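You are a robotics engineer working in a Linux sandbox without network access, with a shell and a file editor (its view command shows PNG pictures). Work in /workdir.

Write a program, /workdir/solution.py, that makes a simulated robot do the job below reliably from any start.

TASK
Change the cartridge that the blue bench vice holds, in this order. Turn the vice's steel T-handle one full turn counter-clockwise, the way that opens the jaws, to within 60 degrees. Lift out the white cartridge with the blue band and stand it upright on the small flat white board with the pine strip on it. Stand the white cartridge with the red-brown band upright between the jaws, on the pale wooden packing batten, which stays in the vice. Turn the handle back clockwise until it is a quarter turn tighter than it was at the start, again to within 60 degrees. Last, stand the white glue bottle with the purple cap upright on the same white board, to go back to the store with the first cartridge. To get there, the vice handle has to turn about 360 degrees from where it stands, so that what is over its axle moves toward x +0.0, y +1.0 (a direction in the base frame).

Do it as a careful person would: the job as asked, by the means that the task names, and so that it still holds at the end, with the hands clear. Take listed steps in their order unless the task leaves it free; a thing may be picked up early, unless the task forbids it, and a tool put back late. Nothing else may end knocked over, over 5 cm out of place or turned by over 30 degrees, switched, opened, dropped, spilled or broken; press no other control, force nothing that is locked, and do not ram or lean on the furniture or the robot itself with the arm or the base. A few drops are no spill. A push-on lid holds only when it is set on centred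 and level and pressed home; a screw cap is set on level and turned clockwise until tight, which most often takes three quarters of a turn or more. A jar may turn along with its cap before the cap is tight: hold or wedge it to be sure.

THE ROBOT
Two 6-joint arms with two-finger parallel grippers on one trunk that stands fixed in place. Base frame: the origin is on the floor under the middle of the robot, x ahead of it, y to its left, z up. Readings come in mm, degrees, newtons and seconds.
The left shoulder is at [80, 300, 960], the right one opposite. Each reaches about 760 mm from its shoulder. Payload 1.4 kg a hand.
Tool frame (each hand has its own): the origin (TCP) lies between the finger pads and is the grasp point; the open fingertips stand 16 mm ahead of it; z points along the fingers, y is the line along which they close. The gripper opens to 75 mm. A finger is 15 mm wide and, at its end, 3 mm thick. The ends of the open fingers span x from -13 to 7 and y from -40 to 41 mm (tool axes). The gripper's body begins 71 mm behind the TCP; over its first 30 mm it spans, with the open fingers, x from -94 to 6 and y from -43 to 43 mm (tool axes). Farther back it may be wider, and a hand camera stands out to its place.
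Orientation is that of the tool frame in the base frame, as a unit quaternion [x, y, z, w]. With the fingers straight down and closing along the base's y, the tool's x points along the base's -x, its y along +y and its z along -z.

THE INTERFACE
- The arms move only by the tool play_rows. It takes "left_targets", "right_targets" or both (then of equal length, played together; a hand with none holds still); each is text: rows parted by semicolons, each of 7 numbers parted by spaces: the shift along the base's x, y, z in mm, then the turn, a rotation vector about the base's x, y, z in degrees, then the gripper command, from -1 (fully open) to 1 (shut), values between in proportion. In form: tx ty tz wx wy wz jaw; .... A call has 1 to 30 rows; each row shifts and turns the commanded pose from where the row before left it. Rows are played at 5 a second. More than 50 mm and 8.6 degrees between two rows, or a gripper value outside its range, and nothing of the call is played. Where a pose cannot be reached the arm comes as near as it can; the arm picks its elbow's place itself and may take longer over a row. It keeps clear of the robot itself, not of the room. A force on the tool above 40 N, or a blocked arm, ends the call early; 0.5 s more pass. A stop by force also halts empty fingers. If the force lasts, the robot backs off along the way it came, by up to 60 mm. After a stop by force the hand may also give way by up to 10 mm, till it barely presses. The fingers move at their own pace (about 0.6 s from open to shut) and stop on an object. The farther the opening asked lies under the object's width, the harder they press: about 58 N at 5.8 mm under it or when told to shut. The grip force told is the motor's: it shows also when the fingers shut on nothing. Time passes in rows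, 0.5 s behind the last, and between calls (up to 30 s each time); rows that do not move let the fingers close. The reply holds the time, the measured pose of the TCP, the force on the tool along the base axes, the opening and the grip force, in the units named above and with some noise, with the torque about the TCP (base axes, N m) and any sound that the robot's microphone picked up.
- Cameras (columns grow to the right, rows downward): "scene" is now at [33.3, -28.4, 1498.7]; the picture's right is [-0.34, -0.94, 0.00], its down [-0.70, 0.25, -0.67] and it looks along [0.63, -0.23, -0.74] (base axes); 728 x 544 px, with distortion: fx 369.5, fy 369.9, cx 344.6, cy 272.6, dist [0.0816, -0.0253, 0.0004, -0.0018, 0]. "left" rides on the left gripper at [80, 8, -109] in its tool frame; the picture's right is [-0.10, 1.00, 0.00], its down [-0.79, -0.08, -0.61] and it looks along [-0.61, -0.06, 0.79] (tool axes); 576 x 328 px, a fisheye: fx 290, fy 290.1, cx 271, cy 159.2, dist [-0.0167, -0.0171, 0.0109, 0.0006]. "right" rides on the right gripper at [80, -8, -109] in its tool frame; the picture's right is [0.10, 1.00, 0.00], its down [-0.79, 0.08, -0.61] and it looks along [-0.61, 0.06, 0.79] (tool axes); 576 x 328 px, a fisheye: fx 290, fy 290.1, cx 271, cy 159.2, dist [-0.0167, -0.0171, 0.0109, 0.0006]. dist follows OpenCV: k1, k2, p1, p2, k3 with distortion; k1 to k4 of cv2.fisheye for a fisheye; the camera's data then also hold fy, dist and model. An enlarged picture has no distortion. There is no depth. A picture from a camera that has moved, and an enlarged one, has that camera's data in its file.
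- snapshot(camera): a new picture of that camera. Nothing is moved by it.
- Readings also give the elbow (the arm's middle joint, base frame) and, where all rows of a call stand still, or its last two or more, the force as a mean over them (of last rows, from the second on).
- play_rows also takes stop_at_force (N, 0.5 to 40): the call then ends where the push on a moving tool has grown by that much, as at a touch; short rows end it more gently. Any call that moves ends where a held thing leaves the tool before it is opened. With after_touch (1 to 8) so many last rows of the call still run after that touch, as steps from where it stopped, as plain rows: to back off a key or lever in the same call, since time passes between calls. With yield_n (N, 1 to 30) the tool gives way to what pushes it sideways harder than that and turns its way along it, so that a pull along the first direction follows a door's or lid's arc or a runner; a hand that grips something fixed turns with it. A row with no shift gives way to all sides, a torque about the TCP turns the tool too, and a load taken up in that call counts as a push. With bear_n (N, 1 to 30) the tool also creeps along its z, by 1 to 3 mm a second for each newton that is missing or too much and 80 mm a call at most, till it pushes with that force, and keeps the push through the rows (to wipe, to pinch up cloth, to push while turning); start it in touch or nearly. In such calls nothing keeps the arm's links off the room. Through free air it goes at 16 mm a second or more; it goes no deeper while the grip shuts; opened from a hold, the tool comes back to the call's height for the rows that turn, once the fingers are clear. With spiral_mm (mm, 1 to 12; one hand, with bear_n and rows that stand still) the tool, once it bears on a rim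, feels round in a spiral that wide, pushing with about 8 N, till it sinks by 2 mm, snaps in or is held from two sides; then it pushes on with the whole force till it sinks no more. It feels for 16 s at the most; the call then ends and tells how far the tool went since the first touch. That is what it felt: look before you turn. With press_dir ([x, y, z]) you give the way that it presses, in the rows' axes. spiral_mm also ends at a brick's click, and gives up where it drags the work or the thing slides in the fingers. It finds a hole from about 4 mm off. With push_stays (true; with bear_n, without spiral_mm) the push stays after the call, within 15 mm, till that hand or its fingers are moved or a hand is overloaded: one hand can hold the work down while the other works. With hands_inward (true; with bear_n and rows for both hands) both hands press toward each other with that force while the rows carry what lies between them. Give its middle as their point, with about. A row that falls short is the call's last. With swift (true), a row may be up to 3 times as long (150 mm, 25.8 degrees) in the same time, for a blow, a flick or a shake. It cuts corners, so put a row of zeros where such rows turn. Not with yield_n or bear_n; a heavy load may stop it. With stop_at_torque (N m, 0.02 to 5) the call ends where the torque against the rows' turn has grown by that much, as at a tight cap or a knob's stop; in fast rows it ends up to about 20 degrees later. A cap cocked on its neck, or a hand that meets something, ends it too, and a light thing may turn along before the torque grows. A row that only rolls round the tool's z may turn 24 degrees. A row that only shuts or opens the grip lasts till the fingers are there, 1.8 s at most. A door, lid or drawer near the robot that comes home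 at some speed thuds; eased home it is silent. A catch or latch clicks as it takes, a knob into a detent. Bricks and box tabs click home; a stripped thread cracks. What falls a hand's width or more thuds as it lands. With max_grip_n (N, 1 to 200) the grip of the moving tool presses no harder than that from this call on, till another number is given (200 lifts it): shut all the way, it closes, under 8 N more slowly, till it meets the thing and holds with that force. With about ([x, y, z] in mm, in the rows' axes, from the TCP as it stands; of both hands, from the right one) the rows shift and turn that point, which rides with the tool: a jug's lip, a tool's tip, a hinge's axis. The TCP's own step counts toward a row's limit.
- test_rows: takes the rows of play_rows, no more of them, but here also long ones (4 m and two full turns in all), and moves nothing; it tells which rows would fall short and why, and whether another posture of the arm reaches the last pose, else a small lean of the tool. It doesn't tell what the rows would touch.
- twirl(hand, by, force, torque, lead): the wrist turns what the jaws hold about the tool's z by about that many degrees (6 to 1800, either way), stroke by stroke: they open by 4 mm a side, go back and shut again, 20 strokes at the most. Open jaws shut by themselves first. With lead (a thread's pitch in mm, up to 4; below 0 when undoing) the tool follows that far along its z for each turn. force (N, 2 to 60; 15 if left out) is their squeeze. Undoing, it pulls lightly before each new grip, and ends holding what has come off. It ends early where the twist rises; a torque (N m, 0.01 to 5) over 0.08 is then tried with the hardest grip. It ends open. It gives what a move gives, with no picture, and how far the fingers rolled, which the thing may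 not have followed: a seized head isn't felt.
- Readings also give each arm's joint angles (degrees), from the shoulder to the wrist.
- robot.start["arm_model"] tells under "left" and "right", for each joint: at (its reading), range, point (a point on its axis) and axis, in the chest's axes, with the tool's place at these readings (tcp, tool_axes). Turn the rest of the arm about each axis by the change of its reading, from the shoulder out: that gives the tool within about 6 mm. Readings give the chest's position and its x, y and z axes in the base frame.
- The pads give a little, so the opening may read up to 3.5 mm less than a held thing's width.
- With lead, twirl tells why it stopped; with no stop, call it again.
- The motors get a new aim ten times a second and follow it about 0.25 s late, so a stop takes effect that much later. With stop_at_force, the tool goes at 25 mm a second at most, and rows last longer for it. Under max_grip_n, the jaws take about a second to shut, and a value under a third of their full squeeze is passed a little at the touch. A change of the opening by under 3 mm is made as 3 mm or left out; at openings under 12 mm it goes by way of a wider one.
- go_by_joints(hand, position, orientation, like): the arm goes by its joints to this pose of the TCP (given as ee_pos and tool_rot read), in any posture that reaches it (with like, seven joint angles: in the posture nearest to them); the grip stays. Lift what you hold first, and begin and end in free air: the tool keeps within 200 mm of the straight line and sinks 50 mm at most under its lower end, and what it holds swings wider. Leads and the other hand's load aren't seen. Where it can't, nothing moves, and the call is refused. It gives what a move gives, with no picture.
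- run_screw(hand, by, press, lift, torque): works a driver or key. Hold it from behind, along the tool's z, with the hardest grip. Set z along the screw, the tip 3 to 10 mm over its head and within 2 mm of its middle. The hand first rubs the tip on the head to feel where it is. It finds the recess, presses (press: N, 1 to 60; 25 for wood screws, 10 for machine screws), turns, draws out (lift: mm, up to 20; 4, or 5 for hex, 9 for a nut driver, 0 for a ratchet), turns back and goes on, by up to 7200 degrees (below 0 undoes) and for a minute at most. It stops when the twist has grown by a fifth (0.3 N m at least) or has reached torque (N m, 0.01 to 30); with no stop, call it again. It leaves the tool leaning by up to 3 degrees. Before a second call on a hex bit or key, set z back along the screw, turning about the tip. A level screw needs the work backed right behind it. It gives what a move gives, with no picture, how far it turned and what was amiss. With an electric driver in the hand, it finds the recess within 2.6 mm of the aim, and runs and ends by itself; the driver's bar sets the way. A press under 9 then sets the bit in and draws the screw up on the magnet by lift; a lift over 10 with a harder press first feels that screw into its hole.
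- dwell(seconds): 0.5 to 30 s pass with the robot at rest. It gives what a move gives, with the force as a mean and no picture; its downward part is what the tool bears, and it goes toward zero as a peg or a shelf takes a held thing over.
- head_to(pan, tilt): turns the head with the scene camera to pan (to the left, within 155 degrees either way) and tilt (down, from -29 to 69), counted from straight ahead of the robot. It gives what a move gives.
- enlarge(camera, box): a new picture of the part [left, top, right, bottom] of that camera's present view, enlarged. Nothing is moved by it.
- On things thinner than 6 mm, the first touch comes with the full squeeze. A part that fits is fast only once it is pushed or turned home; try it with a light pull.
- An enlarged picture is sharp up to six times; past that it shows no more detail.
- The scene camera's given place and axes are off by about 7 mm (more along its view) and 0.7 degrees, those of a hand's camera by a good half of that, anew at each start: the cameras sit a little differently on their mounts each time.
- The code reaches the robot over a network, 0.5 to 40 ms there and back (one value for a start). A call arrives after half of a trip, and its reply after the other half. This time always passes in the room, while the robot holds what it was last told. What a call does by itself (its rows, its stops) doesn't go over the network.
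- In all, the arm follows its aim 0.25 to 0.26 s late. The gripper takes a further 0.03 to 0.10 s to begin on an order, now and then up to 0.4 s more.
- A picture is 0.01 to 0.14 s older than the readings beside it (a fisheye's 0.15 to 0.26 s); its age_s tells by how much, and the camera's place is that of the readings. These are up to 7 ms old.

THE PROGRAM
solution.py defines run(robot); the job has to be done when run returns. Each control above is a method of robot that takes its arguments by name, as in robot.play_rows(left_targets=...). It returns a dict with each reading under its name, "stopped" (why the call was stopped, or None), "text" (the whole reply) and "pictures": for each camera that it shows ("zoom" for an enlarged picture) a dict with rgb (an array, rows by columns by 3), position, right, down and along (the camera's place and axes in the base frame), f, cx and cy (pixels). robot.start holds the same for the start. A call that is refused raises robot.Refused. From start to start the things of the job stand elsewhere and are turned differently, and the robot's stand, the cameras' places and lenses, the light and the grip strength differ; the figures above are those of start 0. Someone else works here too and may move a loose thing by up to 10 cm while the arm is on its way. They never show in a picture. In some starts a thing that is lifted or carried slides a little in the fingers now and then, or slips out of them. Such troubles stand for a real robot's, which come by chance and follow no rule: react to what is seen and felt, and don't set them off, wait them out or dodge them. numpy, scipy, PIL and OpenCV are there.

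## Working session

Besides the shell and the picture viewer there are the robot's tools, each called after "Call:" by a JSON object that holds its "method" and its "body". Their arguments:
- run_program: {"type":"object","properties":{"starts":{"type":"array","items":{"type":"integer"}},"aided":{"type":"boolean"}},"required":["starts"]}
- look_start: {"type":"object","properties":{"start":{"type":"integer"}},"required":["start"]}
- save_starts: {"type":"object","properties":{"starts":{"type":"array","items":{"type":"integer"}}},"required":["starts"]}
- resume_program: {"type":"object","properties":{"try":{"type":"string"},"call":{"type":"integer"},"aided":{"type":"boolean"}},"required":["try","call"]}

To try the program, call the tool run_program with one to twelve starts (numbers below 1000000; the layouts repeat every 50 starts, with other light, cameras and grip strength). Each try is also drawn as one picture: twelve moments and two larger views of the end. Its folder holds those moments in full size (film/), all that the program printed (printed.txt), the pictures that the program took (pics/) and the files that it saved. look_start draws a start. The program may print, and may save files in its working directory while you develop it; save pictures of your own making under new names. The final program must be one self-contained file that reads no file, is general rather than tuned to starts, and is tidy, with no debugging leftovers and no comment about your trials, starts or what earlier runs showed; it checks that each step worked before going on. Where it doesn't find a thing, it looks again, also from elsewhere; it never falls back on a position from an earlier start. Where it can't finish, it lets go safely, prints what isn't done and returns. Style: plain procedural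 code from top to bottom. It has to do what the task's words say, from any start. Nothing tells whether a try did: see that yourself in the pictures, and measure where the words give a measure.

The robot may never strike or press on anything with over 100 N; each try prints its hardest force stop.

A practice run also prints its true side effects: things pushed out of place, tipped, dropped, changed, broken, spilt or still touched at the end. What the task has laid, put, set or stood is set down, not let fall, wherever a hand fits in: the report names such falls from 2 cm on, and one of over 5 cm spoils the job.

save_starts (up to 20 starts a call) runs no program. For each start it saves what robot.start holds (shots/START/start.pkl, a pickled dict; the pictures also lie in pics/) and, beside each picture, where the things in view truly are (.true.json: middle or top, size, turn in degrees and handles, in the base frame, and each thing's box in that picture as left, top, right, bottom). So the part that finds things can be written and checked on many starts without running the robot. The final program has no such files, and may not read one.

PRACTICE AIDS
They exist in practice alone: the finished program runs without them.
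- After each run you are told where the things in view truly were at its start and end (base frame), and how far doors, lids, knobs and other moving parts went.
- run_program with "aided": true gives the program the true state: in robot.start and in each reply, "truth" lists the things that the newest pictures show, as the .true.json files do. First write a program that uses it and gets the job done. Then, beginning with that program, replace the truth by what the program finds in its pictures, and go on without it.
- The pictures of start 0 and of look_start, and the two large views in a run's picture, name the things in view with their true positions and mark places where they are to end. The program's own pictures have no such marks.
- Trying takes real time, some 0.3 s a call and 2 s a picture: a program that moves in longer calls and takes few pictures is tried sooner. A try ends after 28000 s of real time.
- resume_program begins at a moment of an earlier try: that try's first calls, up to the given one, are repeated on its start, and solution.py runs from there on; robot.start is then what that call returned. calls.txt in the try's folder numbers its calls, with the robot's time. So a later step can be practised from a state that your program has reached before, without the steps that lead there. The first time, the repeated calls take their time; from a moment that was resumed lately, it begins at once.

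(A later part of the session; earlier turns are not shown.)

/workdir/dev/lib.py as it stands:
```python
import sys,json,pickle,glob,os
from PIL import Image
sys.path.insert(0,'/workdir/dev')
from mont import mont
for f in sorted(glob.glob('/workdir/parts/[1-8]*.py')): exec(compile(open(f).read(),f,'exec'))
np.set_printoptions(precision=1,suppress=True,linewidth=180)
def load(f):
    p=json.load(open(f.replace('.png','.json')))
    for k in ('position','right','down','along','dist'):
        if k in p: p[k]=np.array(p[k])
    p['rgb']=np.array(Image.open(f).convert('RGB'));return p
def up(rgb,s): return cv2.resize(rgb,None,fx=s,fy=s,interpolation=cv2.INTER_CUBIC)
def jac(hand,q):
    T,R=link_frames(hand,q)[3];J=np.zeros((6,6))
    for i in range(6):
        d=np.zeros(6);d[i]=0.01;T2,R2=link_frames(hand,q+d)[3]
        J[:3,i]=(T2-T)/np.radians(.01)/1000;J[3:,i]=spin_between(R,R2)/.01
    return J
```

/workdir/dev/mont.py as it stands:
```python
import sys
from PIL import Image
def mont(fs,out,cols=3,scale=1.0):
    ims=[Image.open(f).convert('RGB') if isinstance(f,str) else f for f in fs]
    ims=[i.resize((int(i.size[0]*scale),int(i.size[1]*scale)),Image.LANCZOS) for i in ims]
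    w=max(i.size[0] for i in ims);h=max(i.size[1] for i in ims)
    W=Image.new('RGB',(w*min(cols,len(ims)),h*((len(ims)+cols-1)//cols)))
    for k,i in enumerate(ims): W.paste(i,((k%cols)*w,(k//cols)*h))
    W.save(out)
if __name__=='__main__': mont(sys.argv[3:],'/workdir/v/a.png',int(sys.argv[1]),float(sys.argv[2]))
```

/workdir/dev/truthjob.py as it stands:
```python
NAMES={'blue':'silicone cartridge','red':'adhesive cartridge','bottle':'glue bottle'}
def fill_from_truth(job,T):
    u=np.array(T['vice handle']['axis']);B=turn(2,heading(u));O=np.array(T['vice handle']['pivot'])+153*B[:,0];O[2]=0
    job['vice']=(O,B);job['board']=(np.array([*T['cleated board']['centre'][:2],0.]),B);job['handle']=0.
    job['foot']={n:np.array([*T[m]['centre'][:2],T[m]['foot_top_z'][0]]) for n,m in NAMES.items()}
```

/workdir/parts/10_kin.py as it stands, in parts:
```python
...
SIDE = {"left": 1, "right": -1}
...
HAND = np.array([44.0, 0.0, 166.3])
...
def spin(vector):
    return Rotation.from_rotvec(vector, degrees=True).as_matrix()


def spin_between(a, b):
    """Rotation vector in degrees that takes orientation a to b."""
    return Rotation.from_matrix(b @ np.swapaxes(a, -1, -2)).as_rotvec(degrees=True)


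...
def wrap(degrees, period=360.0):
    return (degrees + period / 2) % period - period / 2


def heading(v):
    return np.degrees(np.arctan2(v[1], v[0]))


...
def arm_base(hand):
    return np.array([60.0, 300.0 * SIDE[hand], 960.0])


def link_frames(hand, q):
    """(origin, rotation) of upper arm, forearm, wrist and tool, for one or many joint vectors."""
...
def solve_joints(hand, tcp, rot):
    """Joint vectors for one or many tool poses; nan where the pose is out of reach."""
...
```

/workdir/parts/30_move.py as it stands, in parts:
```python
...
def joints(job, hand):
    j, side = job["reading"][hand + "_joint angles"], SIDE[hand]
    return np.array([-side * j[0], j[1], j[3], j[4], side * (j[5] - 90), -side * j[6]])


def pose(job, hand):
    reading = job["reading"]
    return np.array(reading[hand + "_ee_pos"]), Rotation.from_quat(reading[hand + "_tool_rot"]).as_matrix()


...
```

```bash
cd /workdir; grep -H "JUMP\|SOUND" runs/009_*/printed.txt | grep -v start28 | cut -c1-200; echo; for s in 2 13; do echo == $s; awk '/^stroke/{printf "\n%s %s %s %s %s| ",$2,$3,$4,$5,$6} /crank/{printf "%s:%s ",$3,$5} /STOP/{printf "STOP "}' runs/009_start$s/printed.txt | head -8 | cut -c1-260; done; echo; grep -H STOP runs/009_*/printed.txt | grep -v "hand on something" | cut -c1-150
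cat > dev/runs.py <<'E'
from lib import *
exec(open('/workdir/dev/truthjob.py').read())
def shots_of(run):
    """(tag, picture file, truth, reading, note, call number) for every picture that the program asked for."""
    L=pickle.load(open(run+'/log.pkl','rb'));fs=sorted(f for f in glob.glob(run+'/pics/*.png') if not os.path.basename(f).startswith('000'))
    fs.sort(key=lambda f:int(os.path.basename(f).split('_')[0]))
    T={};out=[];rd=None;k=0
    for i,e in enumerate(L):
        c,a,r,t=e[:4]
        T={**T,**{x['name']:x for x in r.get('truth') or []}}
        if 'time_s' in r and 'left_ee_pos' in r: rd=r
        if c in('snapshot','enlarge'):
            out.append((t,fs[k],T,rd,e[4] if len(e)>4 else {},i+1));k+=1
    assert k==len(fs),(k,len(fs))
    return out
E
cat > dev/t9.py <<'E'
from runs import *
fs=[]
for s,tags in ((20,['bottle held']),(2,['bottle held']),(28,['bottle near'])):
    S=[x for x in shots_of(f'runs/009_start{s}') if x[0] in tags];fs+=[x[1] for x in S[:3]]
mont(fs,'v/a.png',3)
for s in (20,1,2,6,7,13,26,9,15,23,28,11):
    S=shots_of(f'runs/009_start{s}');x=[x for x in S if x[0]=='red stands'][-1]
    print(s,'red yaw to vice mod 30',wrap(x[2]['adhesive cartridge']['yaw']-heading(x[2]['vice handle']['axis']),30),end='; ')
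L=pickle.load(open('runs/009_start28/log.pkl','rb'));print([e[2].get('left_gripper_width') for e in L[224:232]])
L=pickle.load(open('runs/009_start1/log.pkl','rb'));print([(e[2].get('left_joint angles')) for e in L[251:256]])
E
python3 dev/t9.py
```

```text
runs/009_start1/printed.txt:JUMP 121 adhesive cartridge [509.0, -6.0, 977.0] [511.0, 1.0, 979.0] 5 [array([ 141.6,  754.1, 1170.7]), array([ 518.4,  -10.6, 1022.1])]
runs/009_start2/printed.txt:JUMP 128 adhesive cartridge [395.0, 293.0, 977.0] [400.0, 291.0, 978.0] 0 [array([ 140.3,  751.6, 1176.6]), array([ 399.4,  303. , 1026.1])]
runs/009_start23/printed.txt:JUMP 89 silicone cartridge [672.0, -91.0, 940.0] [679.0, -96.0, 942.0] 4 [array([ 139.9,  754.1, 1172.4]), array([682.4, -82.7, 990.8])]

== 2

right [ 0.2 -0.2 -1.| 7.1:6.5 14.9:7.3 25.0:7.6 51.4:7.1 70.7:8.5 82.9:9.3 
right [ 0.4 -0. -0.9]| -93.3:7.3 -90.9:9.7 -82.1:10.6 -61.1:11.6 -35.6:11.1 -21.5:13.2 -14.7:16.3 -10.7:18.9 STOP 
right [ 0.6 -0.6 -0.5]| -8.4:9.8 12.7:10.5 38.2:10.2 66.6:9.3 96.0:7.9 
right [ 0.4 -0.4 -0.9]| -81.3:10.1 -73.2:11.4 -49.2:11.4 -25.0:11.3 5.0:10.0 
right [ 0.4 -0.4 -0.9]| -11.9:9.0 -36.2:8.9 -59.1:9.3 -82.4:9.5 
right [ 0.4 -0.4 -0.9]| 96.3:9.2 87.6:10.2 64.4:10.4 33.8:9.2 2.7:7.8 -21.5:7.8 -46.0:7.5 -68.3:8.1 -77.7:8.0 
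right [ 0.4 -0. -0.9]| 99.7:8.7 90.1:9.4 69.8:10.2 47.3:10.4 31.3:11.7 25.0:14.8 STOP 
== 13

right [ 0.4 -0.4 -0.9]| 6.5:6.7 12.9:7.7 24.4:7.8 51.2:7.2 77.5:6.7 86.0:6.4 
right [ 0.4 -0. -0.9]| -92.6:8.0 -90.4:10.5 -80.8:11.1 -56.7:11.1 -31.8:10.8 -15.4:12.3 -9.6:15.6 -7.2:18.9 STOP 
left [ 0.6 -0.6 -0.5]| -5.0:9.7 18.8:9.7 STOP 
right [ 0.5 -0.5 -0.7]| 
right [ 0.6 -0.6 -0.5]| 51.8:7.9 76.8:7.7 102.3:7.4 108.1:7.2 
right [ 0.4 -0.4 -0.9]| -70.0:9.0 -63.6:10.9 -51.2:10.7 -25.4:10.2 -1.5:10.1 
right [ 0.4 -0.4 -0.9]| -23.2:7.6 -47.2:7.6 -71.4:7.5 -84.2:7.1 

runs/009_start1/printed.txt:STOP 40 stopped in row 6 (right hand): the held thing left the tool; the commanded pose is now the measured one
runs/009_start1/printed.txt:STOP 73 stopped in row 9 (right hand): the held thing left the tool; the commanded pose is now the measured one
runs/009_start1/printed.txt:STOP 167 stopped in row 4 (right hand): the held thing left the tool; the commanded pose is now the measured one
runs/009_start1/printed.txt:STOP 181 stopped in row 5 (right hand): the held thing left the tool; the commanded pose is now the measured one
runs/009_start1/printed.txt:STOP 254 stopped in row 3 (left hand): the arm was blocked; the commanded pose is now the measured one
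runs/009_start15/printed.txt:STOP 97 stopped in row 10 (left hand): the arm was blocked; the commanded pose is now the measured one
runs/009_start15/printed.txt:STOP 98 stopped in row 6 (left hand): the arm was blocked; the commanded pose is now the measured one
runs/009_start15/printed.txt:STOP 104 stopped in row 3 (left hand): the arm was blocked; the commanded pose is now the measured one
runs/009_start15/printed.txt:STOP 105 stopped in row 4 (left hand): the arm was blocked; the commanded pose is now the measured one
runs/009_start15/printed.txt:STOP 107 stopped in row 4 (left hand): the arm was blocked; the commanded pose is now the measured one
runs/009_start15/printed.txt:STOP 112 stopped in row 4 (left hand): the arm was blocked; the commanded pose is now the measured one
runs/009_start15/printed.txt:STOP 114 stopped in row 4 (left hand): the arm was blocked; the commanded pose is now the measured one
runs/009_start15/printed.txt:STOP 115 stopped in row 4 (left hand): the arm was blocked; the commanded pose is now the measured one
runs/009_start20/printed.txt:STOP 114 stopped in row 13 (right hand): the force on the tool passed its limit at 43 N (the readings are from after the 
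runs/009_start23/printed.txt:STOP 97 stopped in row 3 (right hand): the arm was blocked; the commanded pose is now the measured one
runs/009_start23/printed.txt:STOP 99 stopped in row 4 (right hand): the arm was blocked; the commanded pose is now the measured one
runs/009_start23/printed.txt:STOP 105 stopped in row 3 (right hand): the arm was blocked; the commanded pose is now the measured one
runs/009_start9/printed.txt:STOP 49 stopped in row 1 (right hand): the force on the tool passed its limit at 40 N (the readings are from after the sto
20 red yaw to vice mod 30 0.0; 1 red yaw to vice mod 30 0.0; 2 red yaw to vice mod 30 0.0; 6 red yaw to vice mod 30 0.0; 7 red yaw to vice mod 30 8.0; 13 red yaw to vice mod 30 0.0; 26 red yaw to vice mod 30 0.0; 9 red yaw to vice mod 30 0.0; 15 red yaw to vice mod 30 0.0; 23 red yaw to vice mod 30 0.0; 28 red yaw to vice mod 30 0.0; 11 red yaw to vice mod 30 0.0; [74.9, 74.9, None, 41.3, 74.9, 74.9, 74.9, 74.9]
[None, [39.6, 61.4, 0.0, 38.3, -12.6, 60.0, 3.6], [39.6, 61.9, 0.0, 38.5, -10.0, 60.0, 3.8], [39.6, 61.9, 0.0, 37.8, -10.5, 60.0, 3.6], [39.6, 61.9, 0.0, 36.7, -11.3, 60.0, 3.4]]
```

View /workdir/v/a.png

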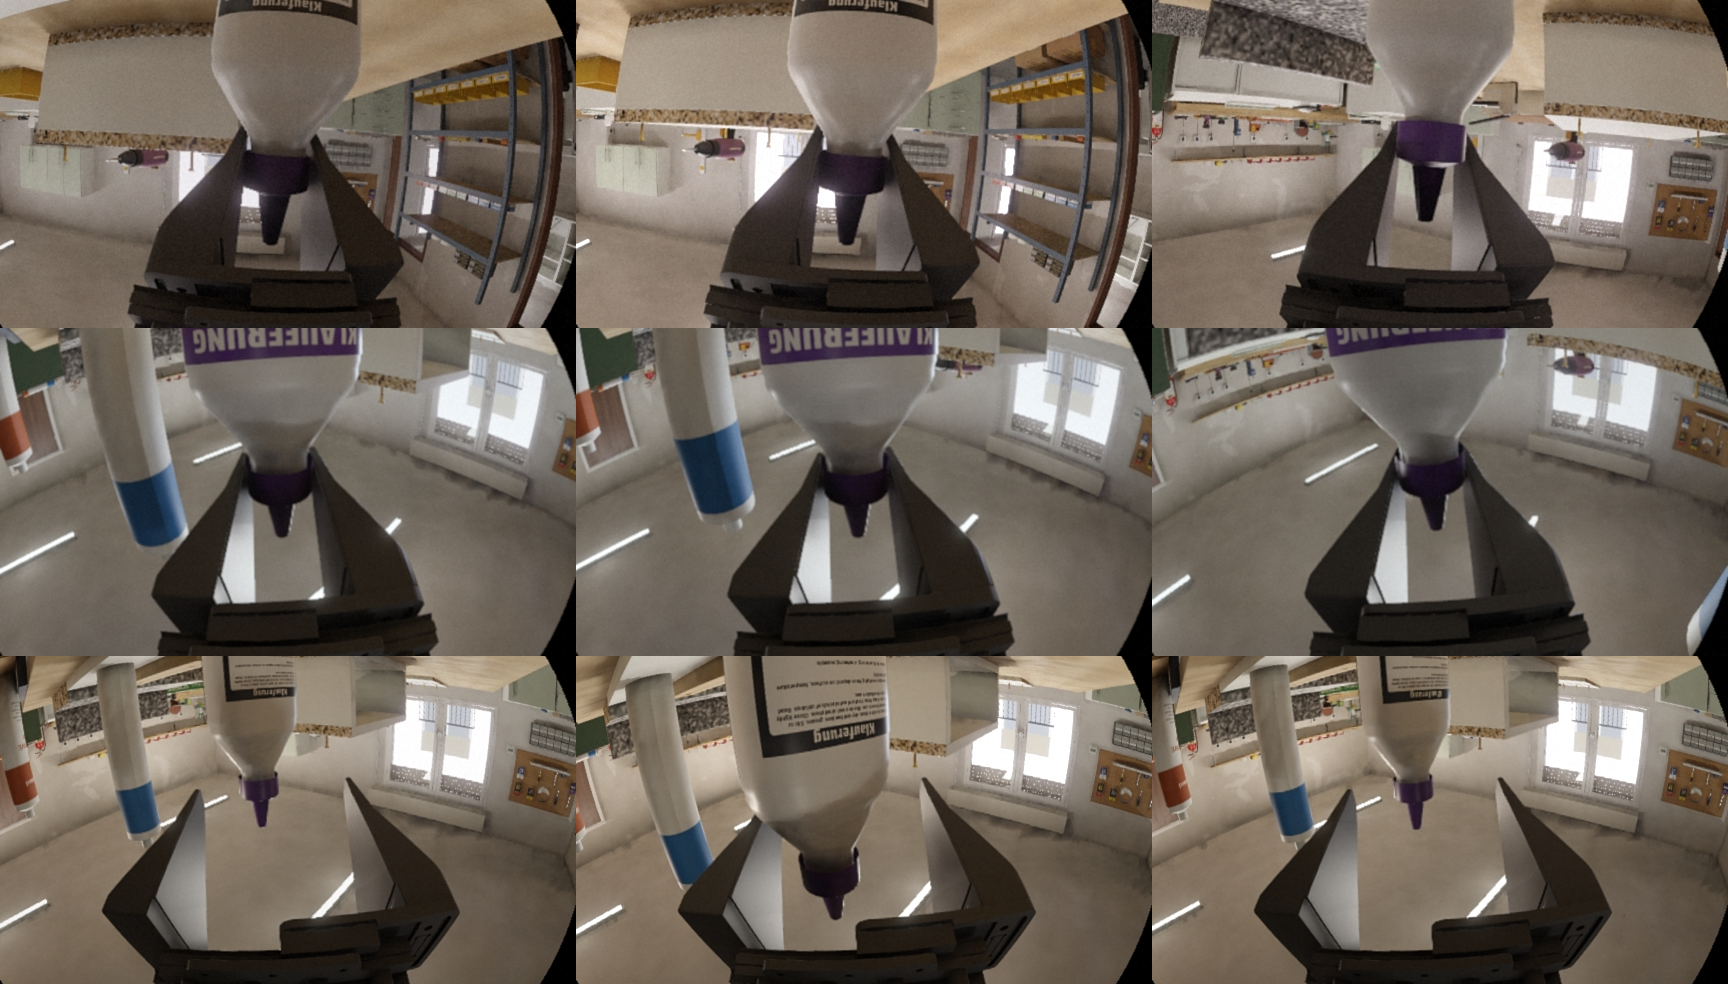

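```bash
cd /workdir; python3 - <<'E'
import sys; sys.path.insert(0,'dev')
from lib import *
for s,h,rng in ((15,'left',range(93,116)),(23,'right',range(95,107)),(1,'left',range(251,256)),(9,'right',range(46,51)),(20,'right',range(111,116))):
    L=pickle.load(open(f'runs/009_start{s}/log.pkl','rb'));print(s)
    for i in rng:
        c,a,r=L[i-1][:3]
        if c!='play_rows': continue
        rows=np.array([[float(x) for x in row.split()] for row in a[h+'_targets'].split(';')])
        print(' ',i,len(rows),rows.sum(0)[:6],joints({'reading':r},h),np.array(r[h+'_ee_pos']),np.array(r[h+'_ft_force']),(r['stopped'] or '')[30:60])
L=pickle.load(open(f'runs/009_start15/log.pkl','rb'));print(L[96][2]['text'][:700])
E
```

```text
15
  93 3 [ 0.2 -0.  11.6 -0.5 -0.9  0. ] [-30.6  62.3  54.  -25.6  -9.6  -0.2] [680.7 -98.9 981.3] [-1.4  0.6 -1.9] 
  94 3 [ 0.4  0.1  6.2 -0.2 -0.4  0.1] [-30.6  61.8  53.9 -25.5  -9.6  -0.1] [680.8 -98.9 987.5] [ 4.6 -2.1 -1.8] 
  95 3 [0. 0. 0. 0. 0. 0.] [-30.7  61.8  53.9 -25.8  -9.4  -0.2] [ 680.4 -100.2  989. ] [ 4.2 -2.5 -0.3] 
  97 10 [ 1.5 -0.9 61.7 -4.4 -7.3  0. ] [-30.6  61.7  53.3 -24.1  -9.5  -0.2] [680.3 -99.4 987.7] [-0.6  0.3 -0.7]  the arm was blocked; the comm
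  98 6 [-2.3  3.3 73.7 -0.6 -0.9 -0. ] [-30.4  61.   47.2  -8.7  -9.2   0.8] [676.4 -92.2 985.6] [ 1.2 -0.3 -2. ] the arm was blocked; the comma
  99 5 [-0.4 -2.  63.2 -4.2 -5.7 -0.3] [-30.5  60.5  45.6  -9.1  -9.4   0.1] [ 677.5  -94.7 1007. ] [-10.5   5.6  -5.7] 
  100 5 [-0.1 -0.7 45.2 -2.8 -4.4 -0.2] [-30.4  59.6  40.8  -9.5  -9.6  -0.1] [ 681.3  -97.3 1060.3] [-5.1  3.1 -6.6] 
  102 8 [ 48.6 107.6  27.   -1.3   0.6  16.5] [-23.5  56.9  40.1  -6.3  -0.8  -0.7] [ 729.6    6.3 1087. ] [-6.3  2.2 -7.2] 
  103 3 [ 1.8  2.7  1.3 -0.  -1.   0.7] [-23.5  57.1  39.6  -6.8   0.   -0.6] [ 731.3    8.1 1091.3] [ 6.1 -3.4 -1.6] 
  104 3 [ 0.5  0.5 -2.6  0.3 -0.1  0. ] [-23.5  57.8  40.5  -3.4  -0.1  -0.6] [ 729.5    8.8 1060.4] [ 1.3 -1.2  0.1] the arm was blocked; the comma
  105 4 [-0.5  1.1 23.3 -1.3 -3.5  0. ] [-23.5  58.3  41.8  -2.6  -0.1  -0.4] [ 728.4    9.4 1040.1] [ 0.1 -0.6 -1.5] the arm was blocked; the comma
  106 4 [-1.   1.2 40.3 -2.1 -5.2  0.1] [-23.4  58.3  42.6  -5.2  -0.1  -0.3] [ 731.     9.  1043.1] [10.3 -5.2 -2.8] 
  107 4 [-2.6  1.3 37.3 -1.7 -3.9  0.1] [-23.5  58.2  40.9  -1.8  -0.1  -0.3] [ 728.3    9.5 1045.8] [ 1.6 -0.5 -0.8] the arm was blocked; the comma
  111 8 [-1.1  1.4 45.2 -3.  -7.2 -0. ] [-23.4  57.8  43.8  -8.   -0.1  -0.1] [ 732.1    8.5 1050.7] [ 9.6 -3.8 -3.8] 
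  112 4 [-2.7  1.3 30.6 -1.2 -2.5 -0. ] [-23.4  57.7  40.6  -4.1  -0.1  -0.1] [ 730.1    8.7 1063.2] [ 3.3 -1.1 -0.9] the arm was blocked; the comma
  113 4 [-0.7  1.  20.9 -1.3 -2.9 -0.1] [-23.4  57.8  41.9  -6.1  -0.1  -0. ] [ 731.9    9.3 1059.7] [-9.5  3.7 -5.4] 
  114 4 [-2.2  0.5 23.4 -1.2 -2.5 -0. ] [-23.4  58.2  41.5  -2.6  -0.1  -0.1] [ 728.4    9.7 1042.9] [ 2.3 -0.9 -0.5] the arm was blocked; the comma
  115 4 [-0.9  0.8 38.  -2.2 -4.9  0. ] [-23.4  58.3  42.1  -3.2  -0.1  -0.1] [ 729.2    9.7 1039.4] [ 0.  -0.1 -1.5] the arm was blocked; the comma
23
  95 7 [ 43.4  96.3  37.3   4.2   0.7 -15.8] [25.5 59.8 30.4 -3.7 -0.2  0.6] [ 724.4   16.6 1122.4] [-17.8  -8.6  -8.1] 
  96 7 [  7.5   0.6 -33.   -2.1   2.7  -0.1] [25.4 63.4 29.  -0.9 -0.4  0.1] [ 731.2   17.3 1077.5] [-0.3 -0.1 -2.6] 
  97 3 [-2.4 -1.5 10.1  0.4 -1.2  0.1] [25.3 64.2 30.5  0.2 -0.2  0.1] [ 731.3   17.5 1050.2] [-1.3  0.1 -0.7]  the arm was blocked; the comm
  98 4 [-4.4 -2.6 32.7  1.6 -3.4  0.1] [25.3 62.9 33.  -1.6 -0.2 -0.1] [ 730.5   15.8 1052.1] [10.9  5.1 -1.3] 
  99 4 [-3.7 -1.2 31.1  1.5 -3.1  0.1] [25.3 62.7 33.4 -0.8 -0.2  0. ] [ 728.8   16.  1049. ] [6.2 2.2 1.2]  the arm was blocked; the comm
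  100 4 [-2.6 -1.5 33.9  1.7 -3.7  0.1] [25.3 61.4 35.5 -1.8 -0.2 -0.1] [ 727.   15. 1051.] [12.4  6.9 -0.1] 
  104 7 [-1.4 -0.6 41.4  2.5 -5.1  0.2] [25.3 60.  33.4 -2.7 -0.  -0.1] [ 726.1   14.8 1090.1] [-8.4 -3.  -5.5] 
  105 3 [ 2.1  0.7  0.1  0.3 -0.6 -0.1] [25.3 60.9 33.2  0.7 -0.   0. ] [ 724.7   14.  1066.1] [ 1.3  0.5 -0.4]  the arm was blocked; the comm
  106 4 [ 1.3  0.4 20.4  1.6 -3.5 -0. ] [25.3 61.1 33.2 -1.4 -0.1 -0.1] [ 727.    15.  1073.3] [-12.5  -6.1  -5.8] 
1
  253 4 [-1.7  1.3  9.5 -0.5 -0.6  0. ] [-39.6  61.4  38.3 -12.6 -30.   -3.6] [ 561.9 -226.  1071.3] [ 0.4  1.1 -5.6] 
  254 3 [-0.2 -0.   2.6 -0.2 -0.2 -0.1] [-39.6  61.9  38.5 -10.  -30.   -3.8] [ 560.4 -225.9 1054.3] [-0.1 -1.1 -0.6] the arm was blocked; the comma
  255 4 [ 0.3  0.7 17.  -1.6 -2.1  0.2] [-39.6  61.9  37.8 -10.5 -30.   -3.6] [ 561.2 -225.9 1061.5] [ 2.7 -1.  -1.4] 
9
  46 5 [ -3.7  23.2 -24.3  -4.2  -0.5   1.1] [-63.5  41.  100.8  75.4  16.2  22.1] [ 214.6 -470.   846.2] [-2.6 -5.4  5.4] 
  47 8 [  1.9   5.1 -66.7 -13.6  -3.8   2. ] [-59.8  37.9 116.9  56.6  17.5  24.5] [ 212.9 -429.   799. ] [-0.5  3.8 10.7] 
  48 5 [ 11.4 -11.6 -25.3  -6.7  -3.5  -0.8] [-59.   36.4 119.4  52.6  16.8  25.6] [ 213.8 -427.4  792.2] [-2.2  0.9 21.9] 
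  49 3 [0. 0. 0. 0. 0. 0.] [-59.7  36.6 120.1  49.9  15.1  26.1] [ 210.2 -433.7  782.8] [-1.3 -1.4  0.7]  the force on the tool passed 
  50 6 [  0.  -32.5  56.3  -0.4   0.7  -0.5] [-62.2  32.7 110.7  63.   13.8  24.5] [ 212.7 -466.2  832.1] [ 1.7 -2.4 -3.6] 
20
  111 4 [-3.2 10.4  7.3  3.1  1.1 -0.3] [-63.4   2.9 134.   43.3  -1.2  26.3] [ 165.7 -475.4  845.1] [-2.2 -7.   4.6] 
  112 3 [-0.3  1.   0.7  0.3  0.1 -0. ] [-63.3   2.9 134.   43.3  -1.2  26.3] [ 165.7 -475.3  845.1] [-2.1 -5.9  5.1] 
  113 3 [0. 0. 0. 0. 0. 0.] [-63.3   2.9 134.   43.3  -1.2  26.3] [ 165.7 -475.3  845.1] [-2.2 -7.1  4.8] 
  114 16 [  48.1 -165.8  -37.4  -38.4  -11.2    1.4] [-63.3   6.1 139.2  40.    4.2  24.8] [ 166.2 -443.2  821.7] [ 0.  -2.3  4.2] : the force on the tool passed
  115 3 [0. 0. 0. 0. 0. 0.] [-63.3   6.  139.9  37.6   4.4  24.8] [ 168.6 -446.7  817.6] [-0.1 -2.4  0.2] 
time_s: 156.5
left_ee_pos: [680.3, -99.4, 987.7]
left_tool_rot: [0.243, 0.67, -0.242, 0.658]
left_ft_force: [-0.6, 0.3, -0.7]
left_ft_torque: [0.1, 0.03, 0.01]
left_gripper_width: 44.6
left_grasp_force: 59.7
left_joint angles: [30.6, 61.7, 0.0, 53.3, -24.1, 80.5, 0.2]
left_elbow: [277.0, 171.0, 1085.1]
right_ee_pos: [141.9, -753.7, 1177.2]
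right_tool_rot: [0.475, 0.566, -0.426, 0.522]
right_ft_force: [-0.4, 0.1, -0.6]
right_ft_torque: [-0.01, 0.02, -0.02]
right_gripper_width: 50.5
right_grasp_force: 0.1
right_joint angles: [-80.2, -9.9, 0.0, 108.5, -3.3, 89.0, 0.7]
right_elbow: [56.0, -274.9, 1219.9]
left joints allow a turn about the tool's z of: [110.0, -110.0]
chest position: [-0.1, 0.1, 
```

```bash
cd /workdir; cat > dev/t10.py <<'E'
from lib import *
def cmd_track(s,h,run='009'):
    L=pickle.load(open(f'runs/{run}_start{s}/log.pkl','rb'));st=pickle.load(open(f'shots/{s}/start.pkl','rb'))
    T,R=pose({'reading':st},h);out={}
    for i,e in enumerate(L):
        c,a,r=e[:3]
        if c!='play_rows' or h+'_targets' not in a: continue
        rows=np.array([[float(x) for x in row.split()] for row in a[h+'_targets'].split(';')])
        for w in rows: T=T+w[:3];R=spin(w[3:6])@R
        m=pose({'reading':r},h);q=joints({'reading':r},h)
        out[i+1]=(T-m[0],spin_between(m[1],R),solve_joints(h,T,R)-q,q,r['stopped'],link_frames(h,q)[3][0]-m[0],np.linalg.norm(T-R@HAND-arm_base(h)))
        if r['stopped']: T,R=m
    return out
if __name__=='__main__':
  for s,h,rng in ((15,'left',range(88,108)),(23,'right',range(90,101)),(1,'left',range(246,256)),(2,'right',range(224,229))):
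    o=cmd_track(s,h);print(s)
    for i in rng:
        if i in o: print(' ',i,'lag',o[i][0],o[i][1],'dq',o[i][2],'elbow',o[i][3][2],'fk',np.abs(o[i][5]).max().round(1),(o[i][4] or '')[-75:-45])
E
python3 dev/t10.py
```

```text
15
  88 lag [ 0.3 -2.7 -5.7] [0.1 0.5 0.4] dq [-0.4  0.8 -0.5  0.2  0.8 -0.2] elbow 82.6 fk 0.8 
  89 lag [-1.9 -1.4 -7.7] [0.  0.6 0.5] dq [-0.3  0.1  0.9 -0.5  0.7 -0.3] elbow 52.0 fk 0.5 
  91 lag [-2.5 -0.9 -1. ] [-0.5 -0.1  0.5] dq [-0.3 -0.6  1.7 -1.3  0.9 -0.3] elbow 52.7 fk 0.6 
  92 lag [-2.  -1.1 12.2] [-1.  -1.2  0.5] dq [-0.3 -1.3  1.1 -1.5  0.9 -0.3] elbow 54.0 fk 1.4 
  93 lag [-1.6 -0.9 17. ] [-1.  -1.4  0.6] dq [-0.3 -1.5  0.7 -1.   0.9 -0.1] elbow 54.0 fk 0.4 
  94 lag [-1.3 -0.7 17. ] [-1.  -1.4  0.7] dq [-0.3 -1.3  0.4 -0.9  1.  -0.1] elbow 53.9 fk 0.4 
  95 lag [-0.9  0.6 15.5] [-0.8 -1.3  0.7] dq [-0.2 -1.3  0.4 -0.6  0.8 -0. ] elbow 53.9 fk 0.2 
  97 lag [ 0.7 -1.2 78.5] [-5.8 -9.4  0.6] dq [-0.3 -3.  -1.6 -6.5  0.9 -0. ] elbow 53.3 fk 0.6 left hand): the arm was blocke
  98 lag [ 1.6 -3.9 75.8] [-5.7 -7.7 -0.4] dq [-0.1 -3.2 -2.1 -4.3 -0.5 -1. ] elbow 47.2 fk 0.3 left hand): the arm was blocke
  99 lag [-1.5  0.5 41.8] [-2.3 -4.  -0.2] dq [ 0.  -3.   0.5 -2.  -0.2  0. ] elbow 45.6 fk 0.5 
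  100 lag [-5.3  2.4 33.8] [-1.9 -3.2 -0.3] dq [-0.1 -3.2  2.  -2.6 -0.1  0. ] elbow 40.8 fk 0.5 
  102 lag [-5.   6.3 34.1] [-1.8 -3.3  0.5] dq [ 0.3 -3.5  2.2 -2.4  0.4 -0.3] elbow 40.1 fk 0.6 
  103 lag [-5.   7.2 31.1] [-1.5 -3.5  0.5] dq [ 0.4 -3.8  3.5 -3.5  0.1 -0. ] elbow 39.6 fk 0.6 
  104 lag [-2.6  7.1 59.4] [-3.3 -8.2  0.6] dq [ 0.4 -4.5  3.2 -7.5  0.2  0.3] elbow 40.5 fk 0.6 left hand): the arm was blocke
  105 lag [ 0.6  0.5 43.6] [-2.3 -5.8  0.2] dq [ 0.1 -2.3  0.2 -4.2  0.   0.1] elbow 41.8 fk 0.6 left hand): the arm was blocke
  106 lag [-3.6  1.6 37.3] [-1.5 -3.5  0.1] dq [ 0.  -2.8  0.5 -1.5 -0.1  0. ] elbow 42.6 fk 0.6 
  107 lag [-3.5  2.3 71.9] [-3.8 -8.8 -0. ] dq [ 0.1 -4.4  0.9 -6.2  0.   0. ] elbow 40.9 fk 0.5 left hand): the arm was blocke
23
  91 lag [ 9.  -7.5 44.8] [  2.7 -10.4  -1.6] dq [ -0.6   0.1  -0.6 -10.4  -1.1   0.5] elbow 84.2 fk 0.8 
  92 lag [ 3.7 -7.7 56.6] [  2.9 -10.5  -1.8] dq [-0.4 -1.8 -0.1 -9.4 -1.3  0.7] elbow 77.7 fk 0.8 
  93 lag [ 3.1 -7.  59. ] [  3.2 -10.9  -1.2] dq [-0.5 -1.8 -0.1 -9.9 -0.8  0.8] elbow 77.4 fk 0.3 
  95 lag [  4.7 -10.4  32. ] [ 2.1 -8.1 -2. ] dq [ -0.5  -1.6   3.8 -10.4  -1.3  -1.7] elbow 30.4 fk 0.3 
  96 lag [  5.4 -10.5  44. ] [ 2.5 -9.7 -1.6] dq [ -0.6  -2.9   5.2 -12.1  -0.9  -1.8] elbow 29.0 fk 0.2 
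  97 lag [  2.9 -12.3  81.3] [  4.5 -13.9  -1.5] dq [ -0.6  -5.    5.1 -14.6  -0.9  -2. ] elbow 30.5 fk 0.7 ight hand): the arm was blocke
  98 lag [-3.6 -0.9 30.8] [ 1.5 -3.   0.1] dq [ 0.  -2.7  1.3 -1.8  0.1  0.1] elbow 33.0 fk 0.8 
  99 lag [-5.6 -2.3 65. ] [ 3.2 -6.8  0.3] dq [ 0.  -4.5  1.  -4.1  0.2  0. ] elbow 33.4 fk 0.4 ight hand): the arm was blocke
  100 lag [-0.8 -0.5 31.9] [ 1.7 -3.5  0.1] dq [ 0.  -1.6 -0.4 -1.9  0.1  0.1] elbow 35.5 fk 0.4 
1
  246 lag [-0.8  1.8 29.8] [-3.4 -4.   0.3] dq [-0.  -2.   1.6 -5.   0.3 -0.1] elbow 36.6 fk 0.5 
  247 lag [-2.   2.3 31.7] [-3.7 -4.1  0.5] dq [-0.1 -2.6  2.7 -5.7  0.5 -0.1] elbow 36.2 fk 0.4 
  248 lag [-3.7  3.6 41.5] [-4.3 -4.8  0.3] dq [-0.  -3.5  3.  -6.   0.4 -0.2] elbow 36.9 fk 0.4 
  249 lag [-5.1  4.5 48.8] [-4.6 -5.2  0.4] dq [-0.  -4.1  2.8 -5.6  0.4 -0.2] elbow 37.6 fk 0.3 
  253 lag [-5.5  4.8 52.2] [-4.9 -5.4  0.3] dq [-0.  -4.   2.1 -5.4  0.4 -0.2] elbow 38.3 fk 0.1 
  254 lag [-4.1  4.7 71.8] [-7.  -8.2  0.5] dq [-0.  -4.4  1.4 -7.9  0.3 -0.1] elbow 38.5 fk 0.6 left hand): the arm was blocke
  255 lag [-0.5  0.7  9.8] [-1.  -1.1  0. ] dq [ 0.  -0.9  0.8 -1.3 -0.  -0.1] elbow 37.8 fk 0.4 
2
  224 lag [ 53.3 -40.8  27.1] [ -4.3 -11.8  -4.2] dq [-3.3 -0.5 -2.4 -8.6 -5.3 -1.4] elbow 81.7 fk 0.1 
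  225 lag [ 61.4 -50.1  31.7] [ -5.9 -13.9  -5.4] dq [ -3.8  -0.8  -2.3 -10.4  -7.   -1.5] elbow 80.8 fk 0.3 
  226 lag [ 69.4 -59.8  37. ] [ -7.1 -16.   -6.4] dq [ -4.4  -0.9  -2.7 -12.1  -8.3  -1.7] elbow 80.5 fk 0.5 
  227 lag [ 77.  -69.   42.6] [ -8.6 -18.   -7.5] dq [ -4.8  -1.   -2.8 -13.9 -10.   -2. ] elbow 80.1 fk 0.2 
  228 lag [ 87.8 -86.1  48.3] [-11.4 -20.8  -8. ] dq [ -5.9  -1.2  -2.7 -16.6 -12.2  -3.7] elbow 79.4 fk 0.6 ked (hand on something outside
```

```bash
cd /workdir; cat > dev/t11.py <<'E'
from lib import *
rows_=[]
for s in (20,1,2,6,7,13,26,9,15,23,28,11):
  L=pickle.load(open(f'runs/009_start{s}/log.pkl','rb'));st=pickle.load(open(f'shots/{s}/start.pkl','rb'))
  for h in SIDE:
    T,R=pose({'reading':st},h);pm=T;
    for i,e in enumerate(L):
        c,a,r=e[:3]
        if c!='play_rows' or h+'_targets' not in a: continue
        rows=np.array([[float(x) for x in row.split()] for row in a[h+'_targets'].split(';')]);T0=T
        for w in rows: T=T+w[:3];R=spin(w[3:6])@R
        m=pose({'reading':r},h);q=joints({'reading':r},h);stp=r['stopped'] or ''
        w=r[h+'_gripper_width'];held=r[h+'_grasp_force']>20 and w>5
        lag=T-(pm if stp else m[0])
        rows_.append((s,i+1,'B' if 'blocked;' in stp else 'O' if 'outside' in stp else 'x' if stp else '-','knob' if held and w<23 else 'load' if held else 'free',np.linalg.norm(lag),np.linalg.norm(T-T0),np.linalg.norm(m[0]-pm),np.linalg.norm(r[h+'_ft_force']),q[2],(solve_joints(h,T,R)-q).round(1),[l for l in r['text'].split('\n') if 'short' in l or 'reach' in l]))
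        pm=m[0]
        if stp: T,R=m
f=lambda x:print(x[:4],'lag %.0f cmd %.0f moved %.1f F %.0f elbow %.0f'%x[4:9],x[9],x[10])
for x in rows_:
    if x[2]=='B': f(x)
print()
for x in sorted([x for x in rows_ if x[2]=='-' and x[3]=='load' and x[6]<4],key=lambda x:-x[4])[:14]: f(x)
print()
for x in sorted([x for x in rows_ if x[2]=='-' and x[3]=='load'],key=lambda x:-x[4])[:8]: f(x)
print()
for x in [x for x in rows_ if x[2]=='O'][:6]: f(x)
print(np.percentile([x[4] for x in rows_ if x[3]=='load'],[10,50,75,90]),np.percentile([x[4] for x in rows_ if x[3]=='free'],[10,50,75,90]))
E
python3 dev/t11.py
```

```text
(1, 254, 'B', 'load') lag 55 cmd 3 moved 17.1 F 1 elbow 38 [-0.  -4.4  1.4 -7.9  0.3 -0.1] []
(15, 97, 'B', 'load') lag 77 cmd 62 moved 1.5 F 1 elbow 53 [-0.3 -3.  -1.6 -6.5  0.9 -0. ] []
(15, 98, 'B', 'load') lag 74 cmd 74 moved 8.5 F 2 elbow 47 [-0.1 -3.2 -2.1 -4.3 -0.5 -1. ] []
(15, 104, 'B', 'load') lag 30 cmd 3 moved 31.0 F 2 elbow 40 [ 0.4 -4.5  3.2 -7.5  0.2  0.3] []
(15, 105, 'B', 'load') lag 23 cmd 23 moved 20.3 F 2 elbow 42 [ 0.1 -2.3  0.2 -4.2  0.   0.1] []
(15, 107, 'B', 'load') lag 75 cmd 37 moved 3.9 F 2 elbow 41 [ 0.1 -4.4  0.9 -6.2  0.   0. ] []
(15, 112, 'B', 'load') lag 71 cmd 31 moved 12.7 F 4 elbow 41 [ 0.  -4.4  2.1 -5.2 -0.1 -0.2] []
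(15, 114, 'B', 'load') lag 48 cmd 24 moved 17.2 F 3 elbow 42 [-0.  -3.4  0.1 -5.5 -0.  -0.2] []
(15, 115, 'B', 'load') lag 38 cmd 38 moved 3.6 F 2 elbow 42 [ 0.  -2.8  0.9 -3.5 -0.1 -0.1] []
(23, 97, 'B', 'load') lag 55 cmd 10 moved 27.3 F 1 elbow 30 [ -0.6  -5.    5.1 -14.6  -0.9  -2. ] []
(23, 99, 'B', 'load') lag 62 cmd 31 moved 3.5 F 7 elbow 33 [ 0.  -4.5  1.  -4.1  0.2  0. ] []
(23, 105, 'B', 'load') lag 34 cmd 2 moved 24.1 F 1 elbow 33 [-0.1 -1.4 -1.  -7.5  0.   0. ] []

(2, 104, '-', 'load') lag 65 cmd 1 moved 1.7 F 11 elbow 29 [ -0.6  -5.3   7.  -13.2  -0.6  -0.5] []
(15, 150, '-', 'load') lag 65 cmd 1 moved 0.1 F 6 elbow 80 [ -0.4  -3.1   1.9 -12.   -1.2  -1.6] []
(11, 126, '-', 'load') lag 62 cmd 3 moved 2.1 F 7 elbow 86 [-0.1 -3.1 -1.7 -4.7 -0.2  0.1] []
(11, 125, '-', 'load') lag 62 cmd 5 moved 2.3 F 10 elbow 86 [-0.2 -3.  -1.6 -4.8 -0.2 -0.2] []
(2, 139, '-', 'load') lag 61 cmd 2 moved 1.0 F 6 elbow 79 [-0.8 -1.9 -3.2 -3.6 -0.7 -0.7] []
(6, 132, '-', 'load') lag 58 cmd 3 moved 1.2 F 8 elbow 49 [ 0.  -2.6 -1.3 -4.6 -0.4  0.1] []
(1, 140, '-', 'load') lag 58 cmd 7 moved 0.9 F 8 elbow 139 [-0.9 -0.5 -1.9 -8.5 -5.1 -3. ] []
(6, 131, '-', 'load') lag 57 cmd 4 moved 2.1 F 8 elbow 49 [ 0.1 -2.4 -1.4 -4.6 -0.5  0. ] []
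(11, 131, '-', 'load') lag 56 cmd 3 moved 0.4 F 6 elbow 86 [-0.1 -2.5 -1.7 -4.5 -0.3  0.3] []
(23, 112, '-', 'load') lag 56 cmd 35 moved 1.8 F 6 elbow 42 [-0.1  3.2 -1.6  7.1 -0.   0.2] []
(13, 152, '-', 'load') lag 56 cmd 3 moved 1.4 F 10 elbow 80 [-0.2 -0.9 -2.3 -6.1  0.7  0.1] []
(6, 113, '-', 'load') lag 56 cmd 6 moved 1.5 F 7 elbow 90 [-0.  -2.6 -1.9 -4.2 -0.   0.1] []
(6, 130, '-', 'load') lag 55 cmd 5 moved 0.8 F 5 elbow 50 [ 0.  -2.1 -1.7 -4.3 -0.3 -0. ] []
(13, 118, '-', 'load') lag 54 cmd 1 moved 0.4 F 10 elbow 51 [-0.4 -1.8 -2.2 -4.5  1.   1.1] []

(2, 134, '-', 'load') lag 68 cmd 20 moved 12.5 F 8 elbow 79 [-0.7 -2.  -3.9 -3.3 -1.3 -0.7] []
(2, 99, '-', 'load') lag 68 cmd 3 moved 24.7 F 15 elbow 27 [ -0.6  -6.3   8.6 -14.3  -0.7  -0.8] []
(2, 104, '-', 'load') lag 65 cmd 1 moved 1.7 F 11 elbow 29 [ -0.6  -5.3   7.  -13.2  -0.6  -0.5] []
(15, 150, '-', 'load') lag 65 cmd 1 moved 0.1 F 6 elbow 80 [ -0.4  -3.1   1.9 -12.   -1.2  -1.6] []
(2, 135, '-', 'load') lag 65 cmd 6 moved 8.8 F 7 elbow 79 [-0.8 -1.8 -3.6 -3.4 -0.9 -0.7] []
(15, 146, '-', 'load') lag 64 cmd 16 moved 14.4 F 6 elbow 80 [ -0.5  -3.2   2.1 -11.9  -1.2  -1.6] []
(2, 100, '-', 'load') lag 63 cmd 23 moved 27.4 F 13 elbow 28 [ -0.6  -5.5   7.4 -13.2  -0.4  -0.7] []
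(15, 145, '-', 'load') lag 63 cmd 312 moved 307.9 F 8 elbow 80 [ -0.4  -3.5   2.6 -11.9  -1.2  -1.6] []

(20, 132, 'O', 'knob') lag 162 cmd 19 moved 8.6 F 3 elbow 115 [ 1.  -0.4  5.4 35.1 10.4  7. ] []
(20, 226, 'O', 'knob') lag 141 cmd 22 moved 8.4 F 4 elbow 85 [ -1.8   4.4  -1.3 -34.2   1.1  -6.7] []
(2, 51, 'O', 'knob') lag 162 cmd 24 moved 6.0 F 5 elbow 83 [ 5.2  1.9  4.2 23.2 21.6  8.1] []
(2, 200, 'O', 'knob') lag 145 cmd 28 moved 3.0 F 2 elbow 81 [ -6.9   1.8  -8.7 -12.3 -14.2  -7.3] []
(2, 214, 'O', 'knob') lag 129 cmd 15 moved 6.5 F 2 elbow 82 [ -5.8  -1.8  -3.1 -16.2 -12.2  -3.5] []
(2, 228, 'O', 'knob') lag 126 cmd 15 moved 6.7 F 3 elbow 79 [ -5.9  -1.2  -2.7 -16.6 -12.2  -3.7] []
[10.6 33.6 43.4 51.7] [ 2.8  8.1 11.8 15.6]
```

```bash
cd /workdir; cat > dev/t12.py <<'E'
from runs import *
def edge(f,name):
    im=cv2.GaussianBlur(load(f)['rgb'].astype(np.float32),(0,0),1.5)+8;c=im[:,255:300].mean(1);r,g,b=c.T
    k={'blue':np.log(b/r),'red':np.log(r/g),'bottle':np.log(b/g)+np.log(r/g)}[name]
    d=np.diff(k);d[:100]=0;d[215:]=0
    return int(d.argmax())
for run in sorted(glob.glob('runs/009_*')):
    S=shots_of(run)
    print(run[-8:],[(n,[edge(x[1],n) for x in S if x[0]==n+' held']) for n in NAMES])
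E
python3 dev/t12.py
```

```text
9_start1 [('blue', [104, 105, 105]), ('red', [119, 119, 119]), ('bottle', [186, 186, 190])]
_start11 [('blue', [164, 163, 164]), ('red', [192, 192, 191]), ('bottle', [177, 177, 177])]
_start13 [('blue', [160, 160, 160]), ('red', [154, 154, 154]), ('bottle', [165, 165, 165])]
_start15 [('blue', [214, 168, 133]), ('red', [179, 179, 179]), ('bottle', [172, 172, 172])]
9_start2 [('blue', [210, 210, 209]), ('red', [183, 183, 183]), ('bottle', [146, 146, 136])]
_start20 [('blue', [127, 127, 115]), ('red', [148, 148, 148]), ('bottle', [156, 156, 121])]
_start23 [('blue', [210, 211, 212]), ('red', [140, 140, 140]), ('bottle', [137, 137, 137])]
_start26 [('blue', [140, 141, 141]), ('red', [147, 140, 140]), ('bottle', [166, 166, 165])]
_start28 [('blue', [111, 112, 112]), ('red', [126, 126, 126]), ('bottle', [])]
9_start6 [('blue', [114, 115, 115]), ('red', [117, 117, 116]), ('bottle', [140, 140, 140])]
9_start7 [('blue', [107, 107, 107]), ('red', [109, 109, 107]), ('bottle', [134, 134, 134])]
9_start9 [('blue', [150, 151, 151]), ('red', [127, 126, 126]), ('bottle', [161, 161, 161])]
```

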